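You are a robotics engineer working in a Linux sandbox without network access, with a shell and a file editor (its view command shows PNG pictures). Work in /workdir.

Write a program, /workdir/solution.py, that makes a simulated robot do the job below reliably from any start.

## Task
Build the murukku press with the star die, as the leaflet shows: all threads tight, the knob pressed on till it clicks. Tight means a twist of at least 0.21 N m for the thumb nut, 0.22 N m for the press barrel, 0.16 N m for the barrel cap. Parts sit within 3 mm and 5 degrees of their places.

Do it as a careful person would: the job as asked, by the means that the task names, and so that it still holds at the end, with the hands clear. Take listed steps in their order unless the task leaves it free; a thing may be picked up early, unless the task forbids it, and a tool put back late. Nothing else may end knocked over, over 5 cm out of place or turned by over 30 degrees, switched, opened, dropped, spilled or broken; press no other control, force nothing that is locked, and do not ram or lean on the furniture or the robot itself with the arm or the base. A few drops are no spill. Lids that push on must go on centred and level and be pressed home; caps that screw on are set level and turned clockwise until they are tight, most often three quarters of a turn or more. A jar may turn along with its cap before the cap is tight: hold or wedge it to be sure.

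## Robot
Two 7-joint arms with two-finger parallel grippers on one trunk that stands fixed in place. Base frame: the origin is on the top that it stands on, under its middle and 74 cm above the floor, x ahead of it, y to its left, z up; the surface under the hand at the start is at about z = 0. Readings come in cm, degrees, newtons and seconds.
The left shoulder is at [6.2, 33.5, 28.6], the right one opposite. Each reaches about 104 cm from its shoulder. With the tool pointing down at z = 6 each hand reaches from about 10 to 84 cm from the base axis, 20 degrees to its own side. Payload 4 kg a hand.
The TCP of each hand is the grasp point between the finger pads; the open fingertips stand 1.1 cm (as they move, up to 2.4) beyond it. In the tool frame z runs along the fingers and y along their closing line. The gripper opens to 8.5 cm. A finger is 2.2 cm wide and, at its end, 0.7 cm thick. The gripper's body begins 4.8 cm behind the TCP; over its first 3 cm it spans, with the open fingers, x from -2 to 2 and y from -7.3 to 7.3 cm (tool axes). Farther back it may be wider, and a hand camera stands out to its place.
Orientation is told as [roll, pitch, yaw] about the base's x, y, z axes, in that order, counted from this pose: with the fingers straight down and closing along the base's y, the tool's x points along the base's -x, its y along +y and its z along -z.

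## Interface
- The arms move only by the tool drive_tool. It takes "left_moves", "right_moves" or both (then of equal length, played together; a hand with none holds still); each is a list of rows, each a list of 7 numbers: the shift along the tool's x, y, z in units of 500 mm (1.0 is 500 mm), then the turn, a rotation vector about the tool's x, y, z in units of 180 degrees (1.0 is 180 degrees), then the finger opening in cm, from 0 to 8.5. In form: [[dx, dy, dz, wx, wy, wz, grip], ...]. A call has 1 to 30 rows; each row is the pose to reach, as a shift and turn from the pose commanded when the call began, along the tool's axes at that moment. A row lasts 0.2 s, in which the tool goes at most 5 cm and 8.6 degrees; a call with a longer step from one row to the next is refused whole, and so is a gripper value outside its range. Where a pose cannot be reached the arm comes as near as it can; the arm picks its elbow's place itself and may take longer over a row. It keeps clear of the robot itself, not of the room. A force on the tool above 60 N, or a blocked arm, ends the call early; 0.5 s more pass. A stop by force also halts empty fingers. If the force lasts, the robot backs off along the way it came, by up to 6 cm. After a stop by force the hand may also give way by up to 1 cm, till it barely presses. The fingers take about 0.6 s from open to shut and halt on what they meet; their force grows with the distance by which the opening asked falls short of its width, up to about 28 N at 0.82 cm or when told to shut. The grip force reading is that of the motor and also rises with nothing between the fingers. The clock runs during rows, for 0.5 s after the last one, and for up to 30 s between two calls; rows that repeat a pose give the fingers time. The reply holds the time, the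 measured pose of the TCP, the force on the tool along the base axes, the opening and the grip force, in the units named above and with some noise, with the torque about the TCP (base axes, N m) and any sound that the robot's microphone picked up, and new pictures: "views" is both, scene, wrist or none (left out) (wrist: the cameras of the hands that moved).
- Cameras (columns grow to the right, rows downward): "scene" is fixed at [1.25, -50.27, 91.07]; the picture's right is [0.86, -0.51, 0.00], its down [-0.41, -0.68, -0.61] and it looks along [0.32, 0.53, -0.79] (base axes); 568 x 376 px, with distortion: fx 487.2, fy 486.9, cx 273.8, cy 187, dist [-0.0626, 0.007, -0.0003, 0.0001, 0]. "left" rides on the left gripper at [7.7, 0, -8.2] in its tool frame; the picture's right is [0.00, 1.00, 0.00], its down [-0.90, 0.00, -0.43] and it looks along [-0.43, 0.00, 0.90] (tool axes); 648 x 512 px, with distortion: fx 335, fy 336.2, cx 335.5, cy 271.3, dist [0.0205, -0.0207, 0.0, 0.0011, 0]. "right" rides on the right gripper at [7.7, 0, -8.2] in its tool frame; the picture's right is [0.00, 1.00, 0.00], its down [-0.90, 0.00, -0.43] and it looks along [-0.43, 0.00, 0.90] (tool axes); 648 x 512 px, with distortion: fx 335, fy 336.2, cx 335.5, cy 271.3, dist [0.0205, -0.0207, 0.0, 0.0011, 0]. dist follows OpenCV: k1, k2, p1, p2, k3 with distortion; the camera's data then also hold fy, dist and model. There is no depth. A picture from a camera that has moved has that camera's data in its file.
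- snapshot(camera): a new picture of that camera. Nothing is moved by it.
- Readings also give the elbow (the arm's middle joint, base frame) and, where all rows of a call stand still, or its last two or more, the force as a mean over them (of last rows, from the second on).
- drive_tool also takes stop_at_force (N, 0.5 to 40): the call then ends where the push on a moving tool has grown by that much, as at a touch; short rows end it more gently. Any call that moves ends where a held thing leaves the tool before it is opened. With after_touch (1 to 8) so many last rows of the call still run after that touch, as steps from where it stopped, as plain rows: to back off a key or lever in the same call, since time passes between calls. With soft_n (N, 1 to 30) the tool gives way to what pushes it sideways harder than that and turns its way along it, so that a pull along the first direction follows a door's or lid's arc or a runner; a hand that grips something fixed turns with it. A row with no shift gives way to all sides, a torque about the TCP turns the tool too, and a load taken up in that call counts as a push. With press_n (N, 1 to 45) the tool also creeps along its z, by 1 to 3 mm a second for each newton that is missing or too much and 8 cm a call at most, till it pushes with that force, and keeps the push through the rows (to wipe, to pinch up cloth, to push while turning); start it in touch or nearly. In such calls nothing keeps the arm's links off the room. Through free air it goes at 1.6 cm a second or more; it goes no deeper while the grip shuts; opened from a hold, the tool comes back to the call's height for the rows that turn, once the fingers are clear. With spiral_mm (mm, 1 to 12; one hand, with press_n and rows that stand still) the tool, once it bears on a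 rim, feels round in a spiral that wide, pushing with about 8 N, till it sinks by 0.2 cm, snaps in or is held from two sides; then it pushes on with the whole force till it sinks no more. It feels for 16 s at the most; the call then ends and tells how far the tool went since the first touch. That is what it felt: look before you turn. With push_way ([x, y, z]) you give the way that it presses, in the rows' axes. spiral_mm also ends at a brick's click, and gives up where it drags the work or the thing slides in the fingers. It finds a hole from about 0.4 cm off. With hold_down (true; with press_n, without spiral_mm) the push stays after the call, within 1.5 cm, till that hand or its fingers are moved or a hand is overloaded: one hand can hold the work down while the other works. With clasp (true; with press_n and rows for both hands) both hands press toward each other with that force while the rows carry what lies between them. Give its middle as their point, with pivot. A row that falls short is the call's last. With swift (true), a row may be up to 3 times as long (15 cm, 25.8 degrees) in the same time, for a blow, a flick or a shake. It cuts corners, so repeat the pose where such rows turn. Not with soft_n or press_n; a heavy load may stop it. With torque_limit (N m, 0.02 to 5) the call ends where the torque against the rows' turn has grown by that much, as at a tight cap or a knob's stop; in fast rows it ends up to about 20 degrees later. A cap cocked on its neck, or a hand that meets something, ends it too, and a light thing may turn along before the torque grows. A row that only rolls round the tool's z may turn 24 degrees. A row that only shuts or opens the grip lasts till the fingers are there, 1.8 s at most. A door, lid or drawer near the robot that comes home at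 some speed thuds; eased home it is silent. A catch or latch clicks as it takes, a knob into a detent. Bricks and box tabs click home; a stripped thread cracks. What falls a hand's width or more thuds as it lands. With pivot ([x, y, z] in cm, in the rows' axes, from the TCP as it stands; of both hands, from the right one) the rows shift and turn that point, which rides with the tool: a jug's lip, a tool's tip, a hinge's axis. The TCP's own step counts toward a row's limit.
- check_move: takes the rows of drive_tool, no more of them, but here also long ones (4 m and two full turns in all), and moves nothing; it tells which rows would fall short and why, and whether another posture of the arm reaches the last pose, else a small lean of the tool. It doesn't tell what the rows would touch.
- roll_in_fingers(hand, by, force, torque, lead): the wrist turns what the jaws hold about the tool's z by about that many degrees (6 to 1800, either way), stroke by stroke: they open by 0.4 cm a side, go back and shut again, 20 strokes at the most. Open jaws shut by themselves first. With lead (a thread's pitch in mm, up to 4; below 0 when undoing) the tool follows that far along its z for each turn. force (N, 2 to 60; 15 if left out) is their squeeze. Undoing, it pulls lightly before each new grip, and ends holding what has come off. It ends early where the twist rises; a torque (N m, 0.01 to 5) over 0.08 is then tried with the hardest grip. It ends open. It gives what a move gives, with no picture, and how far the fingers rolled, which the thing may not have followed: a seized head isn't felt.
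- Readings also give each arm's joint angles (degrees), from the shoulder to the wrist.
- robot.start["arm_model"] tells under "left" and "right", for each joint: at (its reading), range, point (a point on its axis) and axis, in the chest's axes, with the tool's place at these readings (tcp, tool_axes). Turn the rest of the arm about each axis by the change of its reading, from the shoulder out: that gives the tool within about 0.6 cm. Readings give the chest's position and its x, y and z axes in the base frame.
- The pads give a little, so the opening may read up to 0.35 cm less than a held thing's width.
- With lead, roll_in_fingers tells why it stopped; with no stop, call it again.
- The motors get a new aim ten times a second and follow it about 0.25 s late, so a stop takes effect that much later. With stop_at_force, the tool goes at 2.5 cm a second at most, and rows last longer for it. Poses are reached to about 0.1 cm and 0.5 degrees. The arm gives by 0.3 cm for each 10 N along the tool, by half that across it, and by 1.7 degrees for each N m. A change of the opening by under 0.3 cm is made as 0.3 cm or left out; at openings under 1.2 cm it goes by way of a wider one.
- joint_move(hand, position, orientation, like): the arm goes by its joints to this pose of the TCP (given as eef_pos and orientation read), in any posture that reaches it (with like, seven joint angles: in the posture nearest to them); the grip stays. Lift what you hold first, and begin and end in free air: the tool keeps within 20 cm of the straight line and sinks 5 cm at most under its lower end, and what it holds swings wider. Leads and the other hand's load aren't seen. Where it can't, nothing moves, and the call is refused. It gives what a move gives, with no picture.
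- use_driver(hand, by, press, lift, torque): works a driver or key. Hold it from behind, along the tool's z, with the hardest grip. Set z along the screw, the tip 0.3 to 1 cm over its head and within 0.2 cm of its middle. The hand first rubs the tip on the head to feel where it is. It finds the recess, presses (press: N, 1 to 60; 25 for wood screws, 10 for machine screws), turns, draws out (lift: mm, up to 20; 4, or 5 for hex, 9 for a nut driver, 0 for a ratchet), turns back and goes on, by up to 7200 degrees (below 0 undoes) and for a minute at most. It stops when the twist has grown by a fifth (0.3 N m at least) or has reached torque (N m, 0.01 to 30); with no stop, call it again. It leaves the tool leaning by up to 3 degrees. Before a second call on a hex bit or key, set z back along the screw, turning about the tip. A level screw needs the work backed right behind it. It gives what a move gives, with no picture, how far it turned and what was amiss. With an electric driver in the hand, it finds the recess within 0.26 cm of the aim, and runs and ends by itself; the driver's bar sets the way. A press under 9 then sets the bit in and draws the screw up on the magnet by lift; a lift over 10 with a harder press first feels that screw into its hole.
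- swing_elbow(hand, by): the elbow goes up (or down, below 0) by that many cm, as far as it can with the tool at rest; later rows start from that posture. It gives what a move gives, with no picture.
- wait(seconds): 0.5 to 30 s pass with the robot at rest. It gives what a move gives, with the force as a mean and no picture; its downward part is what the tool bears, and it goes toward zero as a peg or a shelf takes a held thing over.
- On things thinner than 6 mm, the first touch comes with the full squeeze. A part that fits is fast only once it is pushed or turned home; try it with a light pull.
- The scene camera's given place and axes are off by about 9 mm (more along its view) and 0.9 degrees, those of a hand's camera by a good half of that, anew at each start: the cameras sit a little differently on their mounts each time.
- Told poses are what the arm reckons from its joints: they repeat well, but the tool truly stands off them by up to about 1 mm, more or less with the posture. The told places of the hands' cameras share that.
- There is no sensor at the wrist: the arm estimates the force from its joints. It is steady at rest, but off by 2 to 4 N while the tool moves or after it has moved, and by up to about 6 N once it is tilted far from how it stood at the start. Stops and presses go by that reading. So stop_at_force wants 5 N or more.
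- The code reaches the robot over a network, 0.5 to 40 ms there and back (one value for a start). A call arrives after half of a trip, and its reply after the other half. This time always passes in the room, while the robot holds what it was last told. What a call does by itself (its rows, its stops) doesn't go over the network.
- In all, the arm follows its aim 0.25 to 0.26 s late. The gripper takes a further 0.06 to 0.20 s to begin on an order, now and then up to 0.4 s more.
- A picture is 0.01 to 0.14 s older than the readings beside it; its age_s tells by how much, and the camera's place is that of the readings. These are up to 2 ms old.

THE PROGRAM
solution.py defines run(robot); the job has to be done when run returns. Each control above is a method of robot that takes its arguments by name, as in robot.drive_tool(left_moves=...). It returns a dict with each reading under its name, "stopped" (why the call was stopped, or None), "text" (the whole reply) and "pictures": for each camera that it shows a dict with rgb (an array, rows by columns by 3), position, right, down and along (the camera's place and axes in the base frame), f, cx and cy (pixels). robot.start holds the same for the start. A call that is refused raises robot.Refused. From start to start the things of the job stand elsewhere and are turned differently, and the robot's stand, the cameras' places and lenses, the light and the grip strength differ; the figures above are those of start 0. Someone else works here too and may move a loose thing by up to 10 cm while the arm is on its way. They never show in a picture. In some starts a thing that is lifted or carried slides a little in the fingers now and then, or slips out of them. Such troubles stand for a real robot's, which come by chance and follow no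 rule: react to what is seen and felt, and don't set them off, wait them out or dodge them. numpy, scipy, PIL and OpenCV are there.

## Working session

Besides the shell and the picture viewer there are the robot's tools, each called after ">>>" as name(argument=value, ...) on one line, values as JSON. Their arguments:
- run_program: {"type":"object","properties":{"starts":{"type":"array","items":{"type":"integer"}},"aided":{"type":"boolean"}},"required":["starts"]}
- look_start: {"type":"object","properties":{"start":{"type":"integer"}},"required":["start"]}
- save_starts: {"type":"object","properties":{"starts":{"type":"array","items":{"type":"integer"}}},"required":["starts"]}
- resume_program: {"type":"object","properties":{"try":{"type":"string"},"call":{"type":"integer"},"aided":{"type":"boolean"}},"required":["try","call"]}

Start 0 reads:
t: 0.0
left_eef_pos: [45.43, 7.11, 38.44]
left_orientation: [0.0, 0.0, 0.0]
left_force: [0.0, 0.0, 0.0]
left_ft_torque: [0.0, 0.0, 0.0]
left_finger_gap: 8.51
left_finger_force: 0.1
left_joint angles: [24.5, 22.9, -14.5, 64.3, 5.6, 93.4, 142.4]
left_elbow: [20.98, 26.8, 67.38]
right_eef_pos: [44.79, -30.88, 28.95]
right_orientation: [0.0, 0.0, -0.1]
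right_force: [0.0, 0.0, 0.0]
right_ft_torque: [0.0, 0.0, 0.0]
right_finger_gap: 8.51
right_finger_force: 0.1
right_joint angles: [-47.9, 39.6, -89.7, 94.2, 39.7, 86.5, 135.3]
right_elbow: [22.8, -53.3, 61.41]
chest position: [-0.0, -0.02, 28.59]
chest axes: [[1.0, 0.0, 0.0], [0.0, 1.0, 0.0], [0.0, 0.0, 1.0]]
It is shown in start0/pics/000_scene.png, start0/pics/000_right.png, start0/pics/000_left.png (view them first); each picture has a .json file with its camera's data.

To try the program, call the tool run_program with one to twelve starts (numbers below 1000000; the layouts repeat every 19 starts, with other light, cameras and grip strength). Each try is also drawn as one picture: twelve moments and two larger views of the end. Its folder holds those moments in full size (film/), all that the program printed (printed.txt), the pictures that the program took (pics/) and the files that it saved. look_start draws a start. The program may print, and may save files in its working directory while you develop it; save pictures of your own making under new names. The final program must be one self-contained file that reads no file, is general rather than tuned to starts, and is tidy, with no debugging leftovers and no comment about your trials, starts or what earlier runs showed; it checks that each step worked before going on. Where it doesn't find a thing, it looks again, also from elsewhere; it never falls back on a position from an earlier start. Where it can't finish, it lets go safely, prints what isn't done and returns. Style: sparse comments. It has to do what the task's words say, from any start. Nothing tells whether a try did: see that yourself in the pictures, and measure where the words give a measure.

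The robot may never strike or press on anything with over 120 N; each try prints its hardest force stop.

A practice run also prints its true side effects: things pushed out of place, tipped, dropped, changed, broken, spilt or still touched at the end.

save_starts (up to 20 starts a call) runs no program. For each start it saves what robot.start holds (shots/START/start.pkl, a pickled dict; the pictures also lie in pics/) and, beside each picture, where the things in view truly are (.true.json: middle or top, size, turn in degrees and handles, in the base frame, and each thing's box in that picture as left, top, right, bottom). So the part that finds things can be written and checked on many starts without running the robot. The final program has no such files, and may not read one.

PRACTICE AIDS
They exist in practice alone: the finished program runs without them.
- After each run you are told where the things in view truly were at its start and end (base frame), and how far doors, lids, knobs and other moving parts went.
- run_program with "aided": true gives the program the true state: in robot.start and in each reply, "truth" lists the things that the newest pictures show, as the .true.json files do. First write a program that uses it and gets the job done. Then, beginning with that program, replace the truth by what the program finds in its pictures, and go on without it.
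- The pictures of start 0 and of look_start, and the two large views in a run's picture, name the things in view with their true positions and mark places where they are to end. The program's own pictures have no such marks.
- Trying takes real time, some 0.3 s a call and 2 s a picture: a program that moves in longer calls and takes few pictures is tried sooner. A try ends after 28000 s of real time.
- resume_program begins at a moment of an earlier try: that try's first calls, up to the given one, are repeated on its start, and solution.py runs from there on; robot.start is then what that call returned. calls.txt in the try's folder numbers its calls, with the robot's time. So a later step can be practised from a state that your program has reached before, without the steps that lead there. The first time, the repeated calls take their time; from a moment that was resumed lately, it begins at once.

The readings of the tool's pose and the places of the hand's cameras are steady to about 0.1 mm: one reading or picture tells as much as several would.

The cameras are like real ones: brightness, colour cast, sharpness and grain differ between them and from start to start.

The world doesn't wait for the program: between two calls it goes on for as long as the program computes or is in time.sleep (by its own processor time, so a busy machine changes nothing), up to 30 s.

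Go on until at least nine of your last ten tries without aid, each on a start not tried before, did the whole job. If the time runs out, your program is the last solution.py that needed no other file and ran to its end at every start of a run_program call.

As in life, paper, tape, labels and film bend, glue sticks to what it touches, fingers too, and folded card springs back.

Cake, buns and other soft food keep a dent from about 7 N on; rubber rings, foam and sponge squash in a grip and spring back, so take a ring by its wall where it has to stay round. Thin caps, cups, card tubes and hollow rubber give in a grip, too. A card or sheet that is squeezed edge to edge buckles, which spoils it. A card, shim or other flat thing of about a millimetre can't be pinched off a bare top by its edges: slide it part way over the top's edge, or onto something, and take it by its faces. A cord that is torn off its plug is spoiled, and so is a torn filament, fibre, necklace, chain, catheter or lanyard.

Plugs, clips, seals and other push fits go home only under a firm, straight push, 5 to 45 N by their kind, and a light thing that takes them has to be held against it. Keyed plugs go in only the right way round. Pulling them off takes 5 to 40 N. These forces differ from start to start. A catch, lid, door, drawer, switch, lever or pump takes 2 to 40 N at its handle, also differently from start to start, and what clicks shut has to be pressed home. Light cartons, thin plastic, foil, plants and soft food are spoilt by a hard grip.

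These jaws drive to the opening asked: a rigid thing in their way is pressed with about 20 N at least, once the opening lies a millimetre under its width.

```bash
cd /workdir; ls -laR . | head -60; cat start0/pics/*.json; nproc; free -g; python3 -c "import cv2, numpy, scipy; print(cv2.__version__, numpy.__version__, scipy.__version__)"
```

```text
.:
total 16
drwxr-xr-x  4 agent agent 4096 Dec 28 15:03 .
drwxr-xr-x 22 root  root  4096 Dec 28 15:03 ..
drwxr-xr-x  2 agent agent 4096 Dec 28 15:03 pics
drwxr-xr-x  3 agent agent 4096 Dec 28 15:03 start0

./pics:
total 8
drwxr-xr-x 2 agent agent 4096 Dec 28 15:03 .
drwxr-xr-x 4 agent agent 4096 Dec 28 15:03 ..

./start0:
total 12
drwxr-xr-x 3 agent agent 4096 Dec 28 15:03 .
drwxr-xr-x 4 agent agent 4096 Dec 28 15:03 ..
drwxr-xr-x 2 agent agent 4096 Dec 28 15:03 pics

./start0/pics:
total 1192
drwxr-xr-x 2 agent agent   4096 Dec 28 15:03 .
drwxr-xr-x 3 agent agent   4096 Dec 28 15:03 ..
-rw-r--r-- 1 agent agent    267 Jan  1  1970 000_left.json
-rw-r--r-- 1 agent agent 428835 Jan  1  1970 000_left.png
-rw-r--r-- 1 agent agent    266 Jan  1  1970 000_right.json
-rw-r--r-- 1 agent agent 479091 Jan  1  1970 000_right.png
-rw-r--r-- 1 agent agent    272 Jan  1  1970 000_scene.json
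-rw-r--r-- 1 agent agent 290659 Jan  1  1970 000_scene.png
{"position": [37.74, 7.16, 46.62], "right": [-0.0009, 1.0, -0.0003], "down": [0.9031, 0.0009, 0.4294], "along": [0.4294, 0.0001, -0.9031], "f": 335.0, "cx": 335.5, "cy": 271.3, "fy": 336.2, "dist": [0.0205, -0.0207, 0.0, 0.0011, 0], "model": "radial", "age_s": 0.041}{"position": [37.14, -30.92, 37.25], "right": [0.0015, 1.0, 0.0009], "down": [0.903, -0.0017, 0.4296], "along": [0.4296, 0.0003, -0.903], "f": 335.0, "cx": 335.5, "cy": 271.3, "fy": 336.2, "dist": [0.0205, -0.0207, 0.0, 0.0011, 0], "model": "radial", "age_s": 0.027}{"position": [1.25, -50.27, 91.07], "right": [0.8579, -0.5138, 0.0], "down": [-0.4055, -0.6772, -0.614], "along": [0.3155, 0.5268, -0.7893], "f": 487.2, "cx": 273.8, "cy": 187.0, "fy": 486.9, "dist": [-0.0626, 0.007, -0.0003, 0.0001, 0], "model": "radial", "age_s": 0.024}2
               total        used        free      shared  buff/cache   available
Mem:               3           0           3           0           0           3
Swap:              0           0           0
4.12.0 2.3.5 1.16.1
```

View /workdir/start0/pics/000_scene.png

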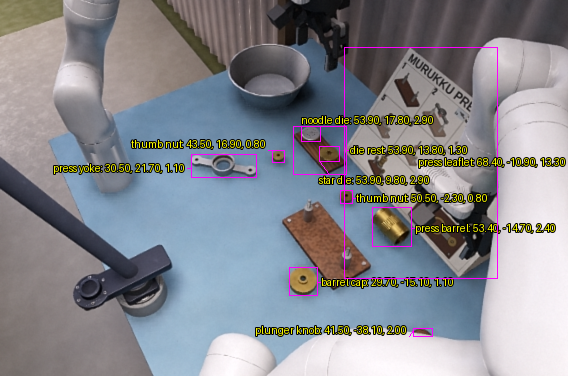

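View /workdir/start0/pics/000_right.png

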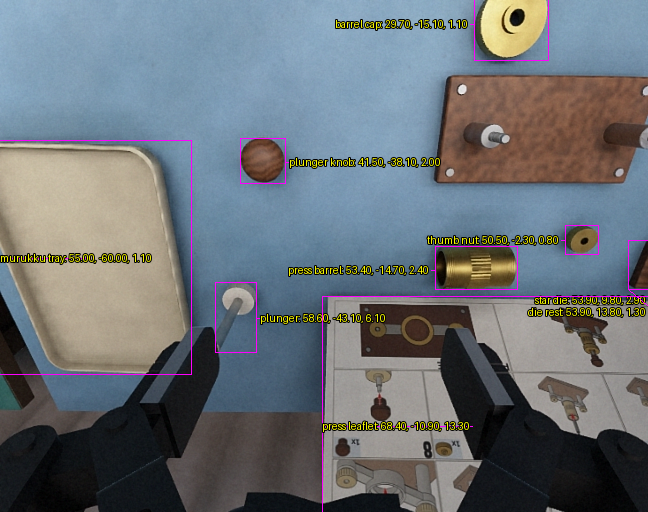

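View /workdir/start0/pics/000_left.png

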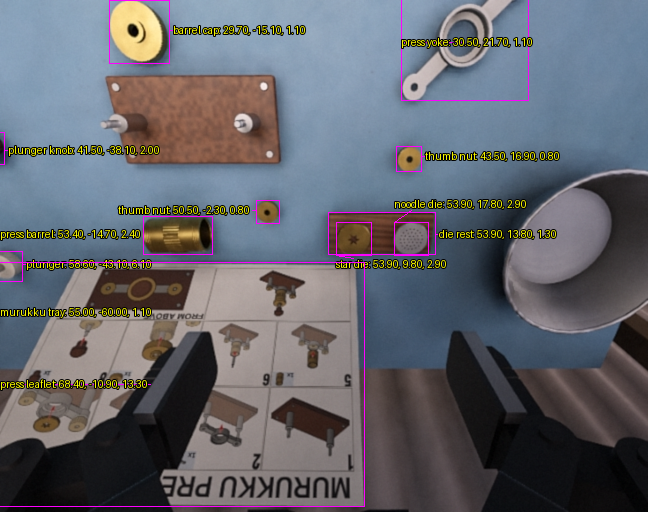

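>>> save_starts(starts=[0,1,2,3,4,5,6,7,8,9,10,11,12,13,14,15,16,17,18])

```text
shots/0: start.pkl, pics/000_scene.true.json, pics/000_right.true.json, pics/000_left.true.json
shots/1: start.pkl, pics/000_scene.true.json, pics/000_right.true.json, pics/000_left.true.json
shots/2: start.pkl, pics/000_scene.true.json, pics/000_right.true.json, pics/000_left.true.json
shots/3: start.pkl, pics/000_scene.true.json, pics/000_right.true.json, pics/000_left.true.json
shots/4: start.pkl, pics/000_scene.true.json, pics/000_right.true.json, pics/000_left.true.json
shots/5: start.pkl, pics/000_scene.true.json, pics/000_right.true.json, pics/000_left.true.json
shots/6: start.pkl, pics/000_scene.true.json, pics/000_right.true.json, pics/000_left.true.json
shots/7: start.pkl, pics/000_scene.true.json, pics/000_right.true.json, pics/000_left.true.json
shots/8: start.pkl, pics/000_scene.true.json, pics/000_right.true.json, pics/000_left.true.json
shots/9: start.pkl, pics/000_scene.true.json, pics/000_right.true.json, pics/000_left.true.json
shots/10: start.pkl, pics/000_scene.true.json, pics/000_right.true.json, pics/000_left.true.json
shots/11: start.pkl, pics/000_scene.true.json, pics/000_right.true.json, pics/000_left.true.json
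shots/12: start.pkl, pics/000_scene.true.json, pics/000_right.true.json, pics/000_left.true.json
shots/13: start.pkl, pics/000_scene.true.json, pics/000_right.true.json, pics/000_left.true.json
shots/14: start.pkl, pics/000_scene.true.json, pics/000_right.true.json, pics/000_left.true.json
shots/15: start.pkl, pics/000_scene.true.json, pics/000_right.true.json, pics/000_left.true.json
shots/16: start.pkl, pics/000_scene.true.json, pics/000_right.true.json, pics/000_left.true.json
shots/17: start.pkl, pics/000_scene.true.json, pics/000_right.true.json, pics/000_left.true.json
shots/18: start.pkl, pics/000_scene.true.json, pics/000_right.true.json, pics/000_left.true.json
```

```bash
cd /workdir; ls -R shots | head -40; cat shots/0/pics/*scene.true.json
```

```text
shots:
0
1
10
11
12
13
14
15
16
17
18
2
3
4
5
6
7
8
9

shots/0:
pics
start.pkl

shots/0/pics:
000_left.json
000_left.png
000_left.true.json
000_right.json
000_right.png
000_right.true.json
000_scene.json
000_scene.png
000_scene.true.json

shots/1:
pics
start.pkl

{"time_s": 0.0, "things": [{"name": "press yoke", "centre": [30.5, 21.7, 1.1], "size": [16.8, 5.8, 2.1], "yaw": -46.0, "tilt": 0, "foot_top_z": [0.0, 2.1], "box": [191, 154, 256, 177]}, {"name": "star die", "centre": [53.9, 9.8, 2.9], "size": [4.8, 4.8, 0.5], "yaw": -90.0, "tilt": 0, "foot_top_z": [2.6, 3.1], "box": [319, 146, 339, 161]}, {"name": "plunger", "centre": [58.6, -43.1, 6.1], "size": [4.0, 4.0, 12.2], "yaw": 67.0, "tilt": 0, "foot_top_z": [0.0, 12.2]}, {"name": "thumb nut", "centre": [43.5, 16.9, 0.8], "size": [3.0, 3.0, 1.6], "yaw": 69.0, "tilt": 0, "foot_top_z": [0.0, 1.6], "box": [272, 150, 284, 162]}, {"name": "thumb nut", "centre": [50.5, -2.3, 0.8], "size": [3.0, 3.0, 1.6], "yaw": 18.0, "tilt": 0, "foot_top_z": [0.0, 1.6], "box": [340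, 190, 352, 203]}, {"name": "press barrel", "centre": [53.4, -14.7, 2.4], "size": [4.8, 4.8, 7.5], "yaw": -88.0, "tilt": 90, "foot_top_z": [0.0, 4.8], "box": [372, 207, 411, 246]}, {"name": "barrel cap", "centre": [29.7, -15.1, 1.1], "size": [5.7, 5.7, 2.2], "yaw": 81.0, "tilt": 0, "foot_top_z": [0.0, 2.2], "box": [289, 267, 317, 295]}, {"name": "plunger knob", "centre": [41.5, -38.1, 2.0], "size": [4.2, 4.2, 4.0], "yaw": 154.0, "tilt": 0, "foot_top_z": [0.0, 4.0], "box": [413, 328, 432, 336]}, {"name": "press leaflet", "centre": [68.4, -10.9, 13.3], "size": [42.0, 19.3, 26.5], "yaw": -91.0, "tilt": 0, "foot_top_z": [0.0, 26.5], "box": [344, 47, 497, 278]}, {"name": "noodle die", "centre": [53.9, 17.8, 2.9], "size": [4.8, 4.8, 0.5], "yaw": -90.0, "tilt": 0, "foot_top_z": [2.6, 3.1], "box": [301, 126, 320, 141]}, {"name": "die rest", "centre": [53.9, 13.8, 1.3], "size": [15.0, 6.0, 2.6], "yaw": -90.0, "tilt": 0, "foot_top_z": [0.0, 2.6], "box": [293, 126, 346, 174]}, {"name": "murukku tray", "centre": [55.0, -60.0, 1.1], "size": [30.0, 20.0, 2.2], "yaw": -2.0, "tilt": 0, "foot_top_z": [0.0, 2.2]}]}
```

```bash
cd /workdir; python3 - <<'E'
import json,pickle
for s in range(19):
    d={}
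    for c in ['scene','left','right']:
        for t in json.load(open(f'shots/{s}/pics/000_{c}.true.json'))['things']:
            d[(t['name'],tuple(t['centre']))]=t
    st=pickle.load(open(f'shots/{s}/start.pkl','rb'))
    print('==',s, st['left_eef_pos'], st['right_eef_pos'], st['pictures']['scene']['position'])
    for k in sorted(d):
        t=d[k]
        print('  ',t['name'],t['centre'],t['size'],t['yaw'],t['tilt'],t['foot_top_z'],{a:b for a,b in t.items() if a not in('name','centre','size','yaw','tilt','foot_top_z','box')} or '')
st=pickle.load(open(f'shots/0/start.pkl','rb'))
print(st.keys()); print(st['text']); print(st['arm_model']); print({k:v for k,v in st['pictures']['left'].items() if k!='rgb'})
E
```

```text
== 0 [45.43, 7.11, 38.44] [44.79, -30.88, 28.95] [  1.25 -50.27  91.07]
   barrel cap [29.7, -15.1, 1.1] [5.7, 5.7, 2.2] 81.0 0 [0.0, 2.2] 
   die rest [53.9, 13.8, 1.3] [15.0, 6.0, 2.6] -90.0 0 [0.0, 2.6] 
   murukku tray [55.0, -60.0, 1.1] [30.0, 20.0, 2.2] -2.0 0 [0.0, 2.2] 
   noodle die [53.9, 17.8, 2.9] [4.8, 4.8, 0.5] -90.0 0 [2.6, 3.1] 
   plunger [58.6, -43.1, 6.1] [4.0, 4.0, 12.2] 67.0 0 [0.0, 12.2] 
   plunger knob [41.5, -38.1, 2.0] [4.2, 4.2, 4.0] 154.0 0 [0.0, 4.0] 
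   press barrel [53.4, -14.7, 2.4] [4.8, 4.8, 7.5] -88.0 90 [0.0, 4.8] 
   press leaflet [68.4, -10.9, 13.3] [42.0, 19.3, 26.5] -91.0 0 [0.0, 26.5] 
   press yoke [30.5, 21.7, 1.1] [16.8, 5.8, 2.1] -46.0 0 [0.0, 2.1] 
   star die [53.9, 9.8, 2.9] [4.8, 4.8, 0.5] -90.0 0 [2.6, 3.1] 
   thumb nut [43.5, 16.9, 0.8] [3.0, 3.0, 1.6] 69.0 0 [0.0, 1.6] 
   thumb nut [50.5, -2.3, 0.8] [3.0, 3.0, 1.6] 18.0 0 [0.0, 1.6] 
== 1 [40.64, 47.73, 32.35] [37.56, 1.81, 37.71] [-23.94 -33.09  66.24]
   barrel cap [44.3, -0.6, 1.1] [5.7, 5.7, 2.2] 52.0 0 [0.0, 2.2] 
   die rest [40.6, 38.0, 1.3] [15.0, 6.0, 2.6] -71.0 0 [0.0, 2.6] 
   dough basin [45.0, 70.0, 4.1] [22.0, 22.0, 8.1] -90.0 0 [0.0, 8.1] 
   noodle die [39.3, 41.7, 2.9] [4.8, 4.8, 0.5] -71.0 0 [2.6, 3.1] 
   plunger [25.6, -7.6, 6.1] [4.0, 4.0, 12.2] -121.0 0 [0.0, 12.2] 
   plunger knob [16.7, 3.3, 2.0] [4.2, 4.2, 4.0] 117.0 0 [0.0, 4.0] 
   press barrel [39.0, 14.7, 2.4] [4.8, 4.8, 7.5] 140.0 90 [0.0, 4.8] 
   press leaflet [60.0, 28.1, 13.3] [42.0, 19.3, 26.5] -90.0 0 [0.0, 26.5] 
   press yoke [18.7, 40.5, 1.1] [16.8, 5.8, 2.1] -62.0 0 [0.0, 2.1] 
   star die [41.9, 34.2, 2.9] [4.8, 4.8, 0.5] -71.0 0 [2.6, 3.1] 
   thumb nut [19.1, 19.7, 0.8] [3.0, 3.0, 1.6] -56.0 0 [0.0, 1.6] 
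   thumb nut [39.6, 24.9, 0.8] [3.0, 3.0, 1.6] 108.0 0 [0.0, 1.6] 
== 2 [46.23, 52.73, 34.33] [37.34, 4.46, 32.83] [ -6.71 109.98  96.06]
   barrel cap [43.7, -2.4, 1.1] [5.7, 5.7, 2.2] 39.0 0 [0.0, 2.2] 
   die rest [53.5, 44.0, 1.3] [15.0, 6.0, 2.6] -90.0 0 [0.0, 2.6] 
   dough basin [55.0, 70.0, 4.1] [22.0, 22.0, 8.1] -90.0 0 [0.0, 8.1] 
   noodle die [53.5, 48.0, 2.9] [4.8, 4.8, 0.5] -90.0 0 [2.6, 3.1] 
   plunger [25.6, 4.1, 6.1] [4.0, 4.0, 12.2] 61.0 0 [0.0, 12.2] 
   plunger knob [25.4, 22.8, 2.0] [4.2, 4.2, 4.0] -122.0 0 [0.0, 4.0] 
   press barrel [48.1, 12.7, 2.4] [4.8, 4.8, 7.5] 170.0 90 [0.0, 4.8] 
   press leaflet [69.1, 23.2, 13.3] [42.0, 19.3, 26.5] -91.0 0 [0.0, 26.5] 
   press yoke [39.0, 42.1, 1.1] [16.8, 5.8, 2.1] 29.0 0 [0.0, 2.1] 
   star die [53.5, 40.0, 2.9] [4.8, 4.8, 0.5] -90.0 0 [2.6, 3.1] 
   thumb nut [25.7, 52.6, 0.8] [3.0, 3.0, 1.6] -50.0 0 [0.0, 1.6] 
   thumb nut [53.3, 27.1, 0.8] [3.0, 3.0, 1.6] 117.0 0 [0.0, 1.6] 
== 3 [35.43, 12.55, 38.03] [36.0, -10.96, 35.51] [ 12.37 -83.23  60.62]
   barrel cap [24.2, -6.6, 1.1] [5.7, 5.7, 2.2] -76.0 0 [0.0, 2.2] 
   die rest [52.8, 11.8, 1.3] [15.0, 6.0, 2.6] -79.0 0 [0.0, 2.6] 
   noodle die [52.1, 15.7, 2.9] [4.8, 4.8, 0.5] -79.0 0 [2.6, 3.1] 
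   plunger [49.8, -8.9, 6.1] [4.0, 4.0, 12.2] -117.0 0 [0.0, 12.2] 
   plunger knob [47.2, -38.9, 2.0] [4.2, 4.2, 4.0] 59.0 0 [0.0, 4.0] 
   press barrel [41.0, -27.6, 2.4] [4.8, 4.8, 7.5] 28.0 90 [0.0, 4.8] 
   press leaflet [68.5, -16.8, 13.3] [42.0, 19.3, 26.5] -90.0 0 [0.0, 26.5] 
   press yoke [23.8, 12.9, 1.1] [16.8, 5.8, 2.1] -177.0 0 [0.0, 2.1] 
   star die [53.6, 7.9, 2.9] [4.8, 4.8, 0.5] -79.0 0 [2.6, 3.1] 
   thumb nut [39.4, 15.9, 0.8] [3.0, 3.0, 1.6] 85.0 0 [0.0, 1.6] 
   thumb nut [52.7, -2.3, 0.8] [3.0, 3.0, 1.6] 142.0 0 [0.0, 1.6] 
== 4 [43.32, 15.36, 33.84] [42.66, -17.15, 31.56] [ 13.04 -73.81  67.76]
   barrel cap [25.6, 0.6, 1.1] [5.7, 5.7, 2.2] -31.0 0 [0.0, 2.2] 
   die rest [60.9, 13.1, 1.3] [15.0, 6.0, 2.6] -83.0 0 [0.0, 2.6] 
   dough basin [55.0, 40.0, 4.1] [22.0, 22.0, 8.1] -90.0 0 [0.0, 8.1] 
   noodle die [60.4, 17.0, 2.9] [4.8, 4.8, 0.5] -83.0 0 [2.6, 3.1] 
   plunger [49.6, -16.7, 6.1] [4.0, 4.0, 12.2] -148.0 0 [0.0, 12.2] 
   plunger knob [22.3, -11.8, 2.0] [4.2, 4.2, 4.0] 82.0 0 [0.0, 4.0] 
   press barrel [51.1, -35.3, 2.4] [4.8, 4.8, 7.5] 120.0 90 [0.0, 4.8] 
   press leaflet [69.0, -17.6, 13.3] [42.0, 19.3, 26.5] -89.0 0 [0.0, 26.5] 
   press yoke [32.9, 17.0, 1.1] [16.8, 5.8, 2.1] -103.0 0 [0.0, 2.1] 
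   star die [61.4, 9.1, 2.9] [4.8, 4.8, 0.5] -83.0 0 [2.6, 3.1] 
   thumb nut [37.6, 3.6, 0.8] [3.0, 3.0, 1.6] 29.0 0 [0.0, 1.6] 
   thumb nut [45.6, 13.7, 0.8] [3.0, 3.0, 1.6] 46.0 0 [0.0, 1.6] 
== 5 [42.36, 17.79, 33.75] [43.05, -16.09, 35.35] [ 19.48 -83.72  65.87]
   barrel cap [45.8, 6.8, 1.1] [5.7, 5.7, 2.2] 178.0 0 [0.0, 2.2] 
   die rest [53.5, 14.0, 1.3] [15.0, 6.0, 2.6] -90.0 0 [0.0, 2.6] 
   dough basin [55.0, 40.0, 4.1] [22.0, 22.0, 8.1] -90.0 0 [0.0, 8.1] 
   noodle die [53.5, 18.0, 2.9] [4.8, 4.8, 0.5] -90.0 0 [2.6, 3.1] 
   plunger [37.1, -31.1, 6.1] [4.0, 4.0, 12.2] 25.0 0 [0.0, 12.2] 
   plunger knob [53.2, -42.4, 2.0] [4.2, 4.2, 4.0] -59.0 0 [0.0, 4.0] 
   press barrel [45.6, -36.1, 2.4] [4.8, 4.8, 7.5] -82.0 90 [0.0, 4.8] 
   press leaflet [68.2, -11.5, 13.3] [42.0, 19.3, 26.5] -89.0 0 [0.0, 26.5] 
   press yoke [27.5, 15.0, 1.1] [16.8, 5.8, 2.1] -18.0 0 [0.0, 2.1] 
   star die [53.5, 10.0, 2.9] [4.8, 4.8, 0.5] -90.0 0 [2.6, 3.1] 
   thumb nut [27.6, -6.2, 0.8] [3.0, 3.0, 1.6] 149.0 0 [0.0, 1.6] 
   thumb nut [46.3, 21.9, 0.8] [3.0, 3.0, 1.6] 39.0 0 [0.0, 1.6] 
== 6 [45.3, 7.9, 37.34] [48.41, -24.68, 27.91] [-15.61  34.41  75.02]
   barrel cap [24.2, -7.9, 1.1] [5.7, 5.7, 2.2] -128.0 0 [0.0, 2.2] 
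   die rest [50.2, 15.8, 1.3] [15.0, 6.0, 2.6] -73.0 0 [0.0, 2.6] 
   noodle die [49.0, 19.7, 2.9] [4.8, 4.8, 0.5] -73.0 0 [2.6, 3.1] 
   plunger [40.6, -24.1, 6.1] [4.0, 4.0, 12.2] 121.0 0 [0.0, 12.2] 
   plunger knob [41.9, -45.0, 2.0] [4.2, 4.2, 4.0] 141.0 0 [0.0, 4.0] 
   press barrel [52.0, -11.2, 2.4] [4.8, 4.8, 7.5] 24.0 90 [0.0, 4.8] 
   press leaflet [68.7, -8.3, 13.3] [42.0, 19.3, 26.5] -87.0 0 [0.0, 26.5] 
   press yoke [24.1, 12.3, 1.1] [16.8, 5.8, 2.1] -175.0 0 [0.0, 2.1] 
   star die [51.3, 12.0, 2.9] [4.8, 4.8, 0.5] -73.0 0 [2.6, 3.1] 
   thumb nut [40.4, 8.1, 0.8] [3.0, 3.0, 1.6] 4.0 0 [0.0, 1.6] 
   thumb nut [54.7, -1.2, 0.8] [3.0, 3.0, 1.6] -176.0 0 [0.0, 1.6] 
== 7 [41.64, 19.48, 30.7] [49.46, -22.51, 29.48] [ -7.1    6.12 130.84]
   barrel cap [41.7, 6.8, 1.1] [5.7, 5.7, 2.2] 59.0 0 [0.0, 2.2] 
   die rest [62.9, 11.8, 1.3] [15.0, 6.0, 2.6] -68.0 0 [0.0, 2.6] 
   dough basin [55.0, 40.0, 4.1] [22.0, 22.0, 8.1] -90.0 0 [0.0, 8.1] 
   noodle die [61.4, 15.5, 2.9] [4.8, 4.8, 0.5] -68.0 0 [2.6, 3.1] 
   plunger [35.4, -32.1, 6.1] [4.0, 4.0, 12.2] -21.0 0 [0.0, 12.2] 
   plunger knob [33.4, -24.1, 2.0] [4.2, 4.2, 4.0] -121.0 0 [0.0, 4.0] 
   press barrel [31.0, -15.1, 2.4] [4.8, 4.8, 7.5] -102.0 90 [0.0, 4.8] 
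   press leaflet [59.9, -20.9, 13.3] [42.0, 19.3, 26.5] -86.0 0 [0.0, 26.5] 
   press yoke [30.2, 21.2, 1.1] [16.8, 5.8, 2.1] -94.0 0 [0.0, 2.1] 
   star die [64.4, 8.1, 2.9] [4.8, 4.8, 0.5] -68.0 0 [2.6, 3.1] 
   thumb nut [30.9, -1.4, 0.8] [3.0, 3.0, 1.6] -13.0 0 [0.0, 1.6] 
   thumb nut [47.3, 20.7, 0.8] [3.0, 3.0, 1.6] 54.0 0 [0.0, 1.6] 
== 8 [45.15, 8.62, 27.84] [44.98, -30.6, 27.42] [-21.23  39.63  74.66]
   barrel cap [42.2, -24.5, 1.1] [5.7, 5.7, 2.2] -142.0 0 [0.0, 2.2] 
   die rest [42.4, 8.9, 1.3] [15.0, 6.0, 2.6] -77.0 0 [0.0, 2.6] 
   dough basin [45.0, 40.0, 4.1] [22.0, 22.0, 8.1] -90.0 0 [0.0, 8.1] 
   murukku tray [45.0, -60.0, 1.1] [30.0, 20.0, 2.2] -2.0 0 [0.0, 2.2] 
   noodle die [41.5, 12.8, 2.9] [4.8, 4.8, 0.5] -77.0 0 [2.6, 3.1] 
   plunger [34.0, -34.5, 6.1] [4.0, 4.0, 12.2] 149.0 0 [0.0, 12.2] 
   plunger knob [24.5, -41.3, 2.0] [4.2, 4.2, 4.0] -33.0 0 [0.0, 4.0] 
   press barrel [20.4, -23.7, 2.4] [4.8, 4.8, 7.5] -124.0 90 [0.0, 4.8] 
   press leaflet [59.4, -8.2, 13.3] [42.0, 19.3, 26.5] -89.0 0 [0.0, 26.5] 
   press yoke [19.4, 12.7, 1.1] [16.8, 5.8, 2.1] 50.0 0 [0.0, 2.1] 
   star die [43.3, 5.0, 2.9] [4.8, 4.8, 0.5] -77.0 0 [2.6, 3.1] 
   thumb nut [16.0, -10.8, 0.8] [3.0, 3.0, 1.6] 24.0 0 [0.0, 1.6] 
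   thumb nut [37.6, 21.7, 0.8] [3.0, 3.0, 1.6] -92.0 0 [0.0, 1.6] 
== 9 [44.3, 46.94, 29.67] [37.58, 0.97, 37.26] [-16.87 -27.39  84.94]
   barrel cap [25.0, 0.5, 1.1] [5.7, 5.7, 2.2] 174.0 0 [0.0, 2.2] 
   die rest [41.6, 37.4, 1.3] [15.0, 6.0, 2.6] -90.0 0 [0.0, 2.6] 
   dough basin [45.0, 70.0, 4.1] [22.0, 22.0, 8.1] -90.0 0 [0.0, 8.1] 
   noodle die [41.7, 41.4, 2.9] [4.8, 4.8, 0.5] -90.0 0 [2.6, 3.1] 
   plunger [24.0, -12.7, 6.1] [4.0, 4.0, 12.2] 180.0 0 [0.0, 12.2] 
   plunger knob [19.7, 8.1, 2.0] [4.2, 4.2, 4.0] 111.0 0 [0.0, 4.0] 
   press barrel [42.3, 20.6, 2.4] [4.8, 4.8, 7.5] 9.0 90 [0.0, 4.8] 
   press leaflet [58.5, 16.7, 13.3] [42.0, 19.3, 26.5] -89.0 0 [0.0, 26.5] 
   press yoke [17.2, 38.9, 1.1] [16.8, 5.8, 2.1] -97.0 0 [0.0, 2.1] 
   star die [41.6, 33.4, 2.9] [4.8, 4.8, 0.5] -90.0 0 [2.6, 3.1] 
   thumb nut [10.7, 17.8, 0.8] [3.0, 3.0, 1.6] -152.0 0 [0.0, 1.6] 
   thumb nut [28.1, 36.6, 0.8] [3.0, 3.0, 1.6] 20.0 0 [0.0, 1.6] 
== 10 [54.28, 1.35, 31.98] [53.44, -42.65, 30.19] [-5.44 38.92 78.75]
   barrel cap [47.6, -10.6, 1.1] [5.7, 5.7, 2.2] 168.0 0 [0.0, 2.2] 
   die rest [42.4, 5.3, 1.3] [15.0, 6.0, 2.6] -90.0 0 [0.0, 2.6] 
   dough basin [50.0, 35.0, 4.1] [22.0, 22.0, 8.1] -90.0 0 [0.0, 8.1] 
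   murukku tray [50.0, -65.0, 1.1] [30.0, 20.0, 2.2] -2.0 0 [0.0, 2.2] 
   noodle die [42.4, 9.3, 2.9] [4.8, 4.8, 0.5] -90.0 0 [2.6, 3.1] 
   plunger [37.6, -43.1, 6.1] [4.0, 4.0, 12.2] 44.0 0 [0.0, 12.2] 
   plunger knob [37.7, -34.2, 2.0] [4.2, 4.2, 4.0] -115.0 0 [0.0, 4.0] 
   press barrel [20.3, -26.4, 2.4] [4.8, 4.8, 7.5] -57.0 90 [0.0, 4.8] 
   press leaflet [64.7, -19.5, 13.3] [42.0, 19.3, 26.5] -88.0 0 [0.0, 26.5] 
   press yoke [21.5, 3.5, 1.1] [16.8, 5.8, 2.1] -76.0 0 [0.0, 2.1] 
   star die [42.3, 1.3, 2.9] [4.8, 4.8, 0.5] -90.0 0 [2.6, 3.1] 
   thumb nut [24.0, -9.2, 0.8] [3.0, 3.0, 1.6] -67.0 0 [0.0, 1.6] 
   thumb nut [26.7, 16.3, 0.8] [3.0, 3.0, 1.6] 34.0 0 [0.0, 1.6] 
== 11 [44.92, 9.78, 28.63] [51.76, -41.28, 32.07] [  5.28 -88.32 107.52]
   barrel cap [27.2, -19.9, 1.1] [5.7, 5.7, 2.2] 77.0 0 [0.0, 2.2] 
   die rest [46.8, 17.6, 1.3] [15.0, 6.0, 2.6] -56.0 0 [0.0, 2.6] 
   dough basin [55.0, 40.0, 4.1] [22.0, 22.0, 8.1] -90.0 0 [0.0, 8.1] 
   murukku tray [55.0, -60.0, 1.1] [30.0, 20.0, 2.2] -2.0 0 [0.0, 2.2] 
   noodle die [44.5, 20.9, 2.9] [4.8, 4.8, 0.5] -56.0 0 [2.6, 3.1] 
   plunger [54.1, -8.5, 6.1] [4.0, 4.0, 12.2] 180.0 0 [0.0, 12.2] 
   plunger knob [43.3, -30.4, 2.0] [4.2, 4.2, 4.0] -170.0 0 [0.0, 4.0] 
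   press barrel [43.7, -39.1, 2.4] [4.8, 4.8, 7.5] 35.0 90 [0.0, 4.8] 
   press leaflet [68.7, -1.9, 13.3] [42.0, 19.3, 26.5] -87.0 0 [0.0, 26.5] 
   press yoke [23.3, 18.3, 1.1] [16.8, 5.8, 2.1] 126.0 0 [0.0, 2.1] 
   star die [49.0, 14.3, 2.9] [4.8, 4.8, 0.5] -56.0 0 [2.6, 3.1] 
   thumb nut [22.8, -10.6, 0.8] [3.0, 3.0, 1.6] 85.0 0 [0.0, 1.6] 
   thumb nut [46.9, 0.6, 0.8] [3.0, 3.0, 1.6] 175.0 0 [0.0, 1.6] 
== 12 [53.76, 7.73, 31.95] [34.2, -30.67, 37.59] [-31.51  49.28  63.46]
   barrel cap [15.6, -24.3, 1.1] [5.7, 5.7, 2.2] -56.0 0 [0.0, 2.2] 
   die rest [53.1, 6.9, 1.3] [15.0, 6.0, 2.6] -106.0 0 [0.0, 2.6] 
   dough basin [55.0, 40.0, 4.1] [22.0, 22.0, 8.1] -90.0 0 [0.0, 8.1] 
   noodle die [54.2, 10.7, 2.9] [4.8, 4.8, 0.5] -106.0 0 [2.6, 3.1] 
   plunger [25.2, -23.4, 6.1] [4.0, 4.0, 12.2] -32.0 0 [0.0, 12.2] 
   plunger knob [28.4, -6.8, 2.0] [4.2, 4.2, 4.0] -25.0 0 [0.0, 4.0] 
   press barrel [52.8, -13.2, 2.4] [4.8, 4.8, 7.5] 28.0 90 [0.0, 4.8] 
   press leaflet [69.8, -20.7, 13.3] [42.0, 19.3, 26.5] -91.0 0 [0.0, 26.5] 
   press yoke [26.1, 13.6, 1.1] [16.8, 5.8, 2.1] -135.0 0 [0.0, 2.1] 
   star die [52.0, 3.0, 2.9] [4.8, 4.8, 0.5] -106.0 0 [2.6, 3.1] 
   thumb nut [45.7, -22.6, 0.8] [3.0, 3.0, 1.6] 110.0 0 [0.0, 1.6] 
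   thumb nut [47.0, -4.9, 0.8] [3.0, 3.0, 1.6] 155.0 0 [0.0, 1.6] 
== 13 [44.02, 13.31, 27.44] [46.08, -28.83, 31.73] [-4.84 37.85 81.69]
   barrel cap [59.8, -35.4, 1.1] [5.7, 5.7, 2.2] 7.0 0 [0.0, 2.2] 
   die rest [54.7, 14.2, 1.3] [15.0, 6.0, 2.6] -88.0 0 [0.0, 2.6] 
   dough basin [55.0, 40.0, 4.1] [22.0, 22.0, 8.1] -90.0 0 [0.0, 8.1] 
   noodle die [54.5, 18.2, 2.9] [4.8, 4.8, 0.5] -88.0 0 [2.6, 3.1] 
   plunger [25.0, -12.4, 6.1] [4.0, 4.0, 12.2] 91.0 0 [0.0, 12.2] 
   plunger knob [36.4, -34.0, 2.0] [4.2, 4.2, 4.0] 46.0 0 [0.0, 4.0] 
   press barrel [45.9, -40.9, 2.4] [4.8, 4.8, 7.5] -94.0 90 [0.0, 4.8] 
   press leaflet [69.5, -7.7, 13.3] [42.0, 19.3, 26.5] -91.0 0 [0.0, 26.5] 
   press yoke [49.3, -4.8, 1.1] [16.8, 5.8, 2.1] -97.0 0 [0.0, 2.1] 
   star die [54.8, 10.2, 2.9] [4.8, 4.8, 0.5] -88.0 0 [2.6, 3.1] 
   thumb nut [37.5, 22.6, 0.8] [3.0, 3.0, 1.6] 74.0 0 [0.0, 1.6] 
   thumb nut [49.3, -26.9, 0.8] [3.0, 3.0, 1.6] -130.0 0 [0.0, 1.6] 
== 14 [45.99, 2.46, 36.78] [34.91, -29.91, 37.78] [ 2.65 91.37 84.24]
   barrel cap [53.4, -22.2, 1.1] [5.7, 5.7, 2.2] 58.0 0 [0.0, 2.2] 
   die rest [47.7, 19.3, 1.3] [15.0, 6.0, 2.6] -67.0 0 [0.0, 2.6] 
   noodle die [46.1, 23.0, 2.9] [4.8, 4.8, 0.5] -67.0 0 [2.6, 3.1] 
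   plunger [43.4, -29.3, 6.1] [4.0, 4.0, 12.2] 5.0 0 [0.0, 12.2] 
   plunger knob [56.8, -36.8, 2.0] [4.2, 4.2, 4.0] -149.0 0 [0.0, 4.0] 
   press barrel [53.7, -7.1, 2.4] [4.8, 4.8, 7.5] -58.0 90 [0.0, 4.8] 
   press leaflet [69.9, -9.6, 13.3] [42.0, 19.3, 26.5] -91.0 0 [0.0, 26.5] 
   press yoke [23.9, 14.5, 1.1] [16.8, 5.8, 2.1] -90.0 0 [0.0, 2.1] 
   star die [49.2, 15.6, 2.9] [4.8, 4.8, 0.5] -67.0 0 [2.6, 3.1] 
   thumb nut [25.1, -0.5, 0.8] [3.0, 3.0, 1.6] -166.0 0 [0.0, 1.6] 
   thumb nut [36.3, 6.8, 0.8] [3.0, 3.0, 1.6] 79.0 0 [0.0, 1.6] 
== 15 [45.06, 30.43, 35.85] [43.81, -14.04, 33.53] [95.76 24.78 81.56]
   barrel cap [9.2, -22.4, 1.1] [5.7, 5.7, 2.2] 16.0 0 [0.0, 2.2] 
   die rest [63.2, -14.6, 1.3] [15.0, 6.0, 2.6] 178.0 0 [0.0, 2.6] 
   noodle die [67.2, -14.8, 2.9] [4.8, 4.8, 0.5] 178.0 0 [2.6, 3.1] 
   plunger [16.2, 20.2, 6.1] [4.0, 4.0, 12.2] -75.0 0 [0.0, 12.2] 
   plunger knob [25.0, -16.7, 2.0] [4.2, 4.2, 4.0] 164.0 0 [0.0, 4.0] 
   press barrel [22.3, 0.2, 2.4] [4.8, 4.8, 7.5] 73.0 90 [0.0, 4.8] 
   press leaflet [35.4, -35.0, 13.3] [42.0, 19.3, 26.5] -180.0 0 [0.0, 26.5] 
   press yoke [40.6, 12.6, 1.1] [16.8, 5.8, 2.1] 161.0 0 [0.0, 2.1] 
   star die [59.2, -14.5, 2.9] [4.8, 4.8, 0.5] 178.0 0 [2.6, 3.1] 
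   thumb nut [35.2, -14.5, 0.8] [3.0, 3.0, 1.6] 86.0 0 [0.0, 1.6] 
   thumb nut [54.2, 13.5, 0.8] [3.0, 3.0, 1.6] 163.0 0 [0.0, 1.6] 
== 16 [52.47, 42.01, 29.96] [37.48, -3.12, 33.78] [-30.02 -37.48  85.36]
   barrel cap [34.9, -6.9, 1.1] [5.7, 5.7, 2.2] -64.0 0 [0.0, 2.2] 
   die rest [38.5, 34.0, 1.3] [15.0, 6.0, 2.6] -90.0 0 [0.0, 2.6] 
   dough basin [40.0, 60.0, 4.1] [22.0, 22.0, 8.1] -90.0 0 [0.0, 8.1] 
   noodle die [38.5, 38.0, 2.9] [4.8, 4.8, 0.5] -90.0 0 [2.6, 3.1] 
   plunger [23.0, -14.3, 6.1] [4.0, 4.0, 12.2] -135.0 0 [0.0, 12.2] 
   plunger knob [44.6, -18.8, 2.0] [4.2, 4.2, 4.0] 131.0 0 [0.0, 4.0] 
   press barrel [12.7, -2.1, 2.4] [4.8, 4.8, 7.5] -167.0 90 [0.0, 4.8] 
   press leaflet [54.1, 11.7, 13.3] [42.0, 19.3, 26.5] -90.0 0 [0.0, 26.5] 
   press yoke [4.8, 13.6, 1.1] [16.8, 5.8, 2.1] 141.0 0 [0.0, 2.1] 
   star die [38.5, 30.0, 2.9] [4.8, 4.8, 0.5] -90.0 0 [2.6, 3.1] 
   thumb nut [20.2, 27.5, 0.8] [3.0, 3.0, 1.6] 45.0 0 [0.0, 1.6] 
   thumb nut [38.3, 11.3, 0.8] [3.0, 3.0, 1.6] -44.0 0 [0.0, 1.6] 
== 17 [34.33, 15.39, 37.31] [35.83, -11.4, 38.06] [-28.88 -35.67  83.08]
   barrel cap [8.7, -15.3, 1.1] [5.7, 5.7, 2.2] 147.0 0 [0.0, 2.2] 
   die rest [30.3, 28.3, 1.3] [15.0, 6.0, 2.6] -109.0 0 [0.0, 2.6] 
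   noodle die [31.6, 32.1, 2.9] [4.8, 4.8, 0.5] -109.0 0 [2.6, 3.1] 
   plunger [35.6, -19.9, 6.1] [4.0, 4.0, 12.2] 70.0 0 [0.0, 12.2] 
   plunger knob [21.5, -20.6, 2.0] [4.2, 4.2, 4.0] -30.0 0 [0.0, 4.0] 
   press barrel [33.3, -10.3, 2.4] [4.8, 4.8, 7.5] -176.0 90 [0.0, 4.8] 
   press leaflet [53.9, 5.9, 13.3] [42.0, 19.3, 26.5] -90.0 0 [0.0, 26.5] 
   press yoke [5.1, 14.4, 1.1] [16.8, 5.8, 2.1] -86.0 0 [0.0, 2.1] 
   star die [29.0, 24.6, 2.9] [4.8, 4.8, 0.5] -109.0 0 [2.6, 3.1] 
   thumb nut [12.9, 22.3, 0.8] [3.0, 3.0, 1.6] -36.0 0 [0.0, 1.6] 
   thumb nut [35.3, 2.7, 0.8] [3.0, 3.0, 1.6] -152.0 0 [0.0, 1.6] 
== 18 [36.25, 9.81, 37.25] [49.35, -22.96, 29.49] [-13.92  29.03  89.79]
   barrel cap [38.8, -18.4, 1.1] [5.7, 5.7, 2.2] 26.0 0 [0.0, 2.2] 
   die rest [63.7, -15.7, 1.3] [15.0, 6.0, 2.6] -174.0 0 [0.0, 2.6] 
   dough basin [85.0, -20.0, 4.1] [22.0, 22.0, 8.1] 180.0 0 [0.0, 8.1] 
   noodle die [67.7, -15.3, 2.9] [4.8, 4.8, 0.5] -174.0 0 [2.6, 3.1] 
   plunger [24.4, -15.3, 6.1] [4.0, 4.0, 12.2] -108.0 0 [0.0, 12.2] 
   plunger knob [13.5, -17.2, 2.0] [4.2, 4.2, 4.0] -70.0 0 [0.0, 4.0] 
   press barrel [2.1, -11.7, 2.4] [4.8, 4.8, 7.5] 116.0 90 [0.0, 4.8] 
   press leaflet [34.6, -35.0, 13.3] [42.0, 19.3, 26.5] 180.0 0 [0.0, 26.5] 
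   press yoke [63.1, -3.1, 1.1] [16.8, 5.8, 2.1] -176.0 0 [0.0, 2.1] 
   star die [59.7, -16.1, 2.9] [4.8, 4.8, 0.5] -174.0 0 [2.6, 3.1] 
   thumb nut [19.6, 6.1, 0.8] [3.0, 3.0, 1.6] 50.0 0 [0.0, 1.6] 
   thumb nut [47.1, 18.1, 0.8] [3.0, 3.0, 1.6] 84.0 0 [0.0, 1.6] 
dict_keys(['stopped', 'text', 't', 'left_eef_pos', 'left_orientation', 'left_force', 'left_ft_torque', 'left_finger_gap', 'left_finger_force', 'left_joint angles', 'left_elbow', 'right_eef_pos', 'right_orientation', 'right_force', 'right_ft_torque', 'right_finger_gap', 'right_finger_force', 'right_joint angles', 'right_elbow', 'chest position', 'chest axes', 'pictures', 'arm_model'])
t: 0.0
left_eef_pos: [45.43, 7.11, 38.44]
left_orientation: [0.0, 0.0, 0.0]
left_force: [0.0, 0.0, 0.0]
left_ft_torque: [0.0, 0.0, 0.0]
left_finger_gap: 8.51
left_finger_force: 0.1
left_joint angles: [24.5, 22.9, -14.5, 64.3, 5.6, 93.4, 142.4]
left_elbow: [20.98, 26.8, 67.38]
right_eef_pos: [44.79, -30.88, 28.95]
right_orientation: [0.0, 0.0, -0.1]
right_force: [0.0, 0.0, 0.0]
right_ft_torque: [0.0, 0.0, 0.0]
right_finger_gap: 8.51
right_finger_force: 0.1
right_joint angles: [-47.9, 39.6, -89.7, 94.2, 39.7, 86.5, 135.3]
right_elbow: [22.8, -53.3, 61.41]
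chest position: [-0.0, -0.02, 28.59]
chest axes: [[1.0, 0.0, 0.0], [0.0, 1.0, 0.0], [0.0, 0.0, 1.0]]
{'left': {'at': [24.5, 22.85, -14.54, 64.33, 5.57, 93.45, 142.4], 'range': [[-175.0, 175.0], [-126.0, 126.0], [-175.0, 175.0], [2.0, 145.0], [-175.0, 175.0], [-117.0, 117.0], [-175.0, 175.0]], 'point': [[6.0, 33.0, -12.83], [6.22, 33.49, 0.0], [13.92, 30.68, 19.39], [20.97, 26.79, 38.84], [37.06, 13.6, 40.16], [45.43, 7.13, 40.8], [45.42, 7.11, 24.05]], 'axis': [[0.0, 0.0, -1.0], [0.4147, 0.91, 0.0], [0.3534, -0.1611, 0.9215], [0.6119, 0.7849, -0.0975], [0.7909, -0.609, 0.0604], [0.6101, 0.7923, -0.0005], [-0.0001, -0.0006, -1.0]], 'slides': [False, False, False, False, False, False, False], 'tcp': [45.42, 7.1, 9.85], 'tool_axes': [[-1.0, -0.0001, 0.0001], [-0.0001, 1.0, -0.0006], [-0.0001, -0.0006, -1.0]]}, 'right': {'at': [-47.88, 39.6, -89.69, 94.24, 39.66, 86.51, 135.27], 'range': [[-175.0, 175.0], [-126.0, 126.0], [-175.0, 175.0], [2.0, 145.0], [-175.0, 175.0], [-117.0, 117.0], [-175.0, 175.0]], 'point': [[6.0, -33.0, -12.83], [5.6, -33.36, 0.0], [14.12, -43.73, 16.21], [22.79, -53.31, 32.83], [37.28, -38.34, 31.98], [44.8, -30.91, 31.34], [44.78, -30.88, 14.59]], 'axis': [[0.0, 0.0, 1.0], [0.7417, 0.6707, 0.0], [-0.4275, 0.4728, -0.7705], [-0.5128, 0.5751, 0.6374], [-0.7108, -0.7008, 0.0605], [-0.702, 0.7122, 0.0005], [0.0, -0.0006, 1.0]], 'slides': [False, False, False, False, False, False, False], 'tcp': [44.78, -30.87, 0.39], 'tool_axes': [[-1.0, 0.0024, 0.0], [0.0024, 1.0, 0.0006], [0.0, 0.0006, -1.0]]}}
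{'position': array([37.74,  7.16, 46.62]), 'right': array([-9.e-04,  1.e+00, -3.e-04]), 'down': array([9.031e-01, 9.000e-04, 4.294e-01]), 'along': array([ 4.294e-01,  1.000e-04, -9.031e-01]), 'f': 335.0, 'cx': 335.5, 'cy': 271.3, 'fy': 336.2, 'dist': array([ 0.0205, -0.0207,  0.    ,  0.0011,  0.    ]), 'model': 'radial', 'age_s': 0.041}
```

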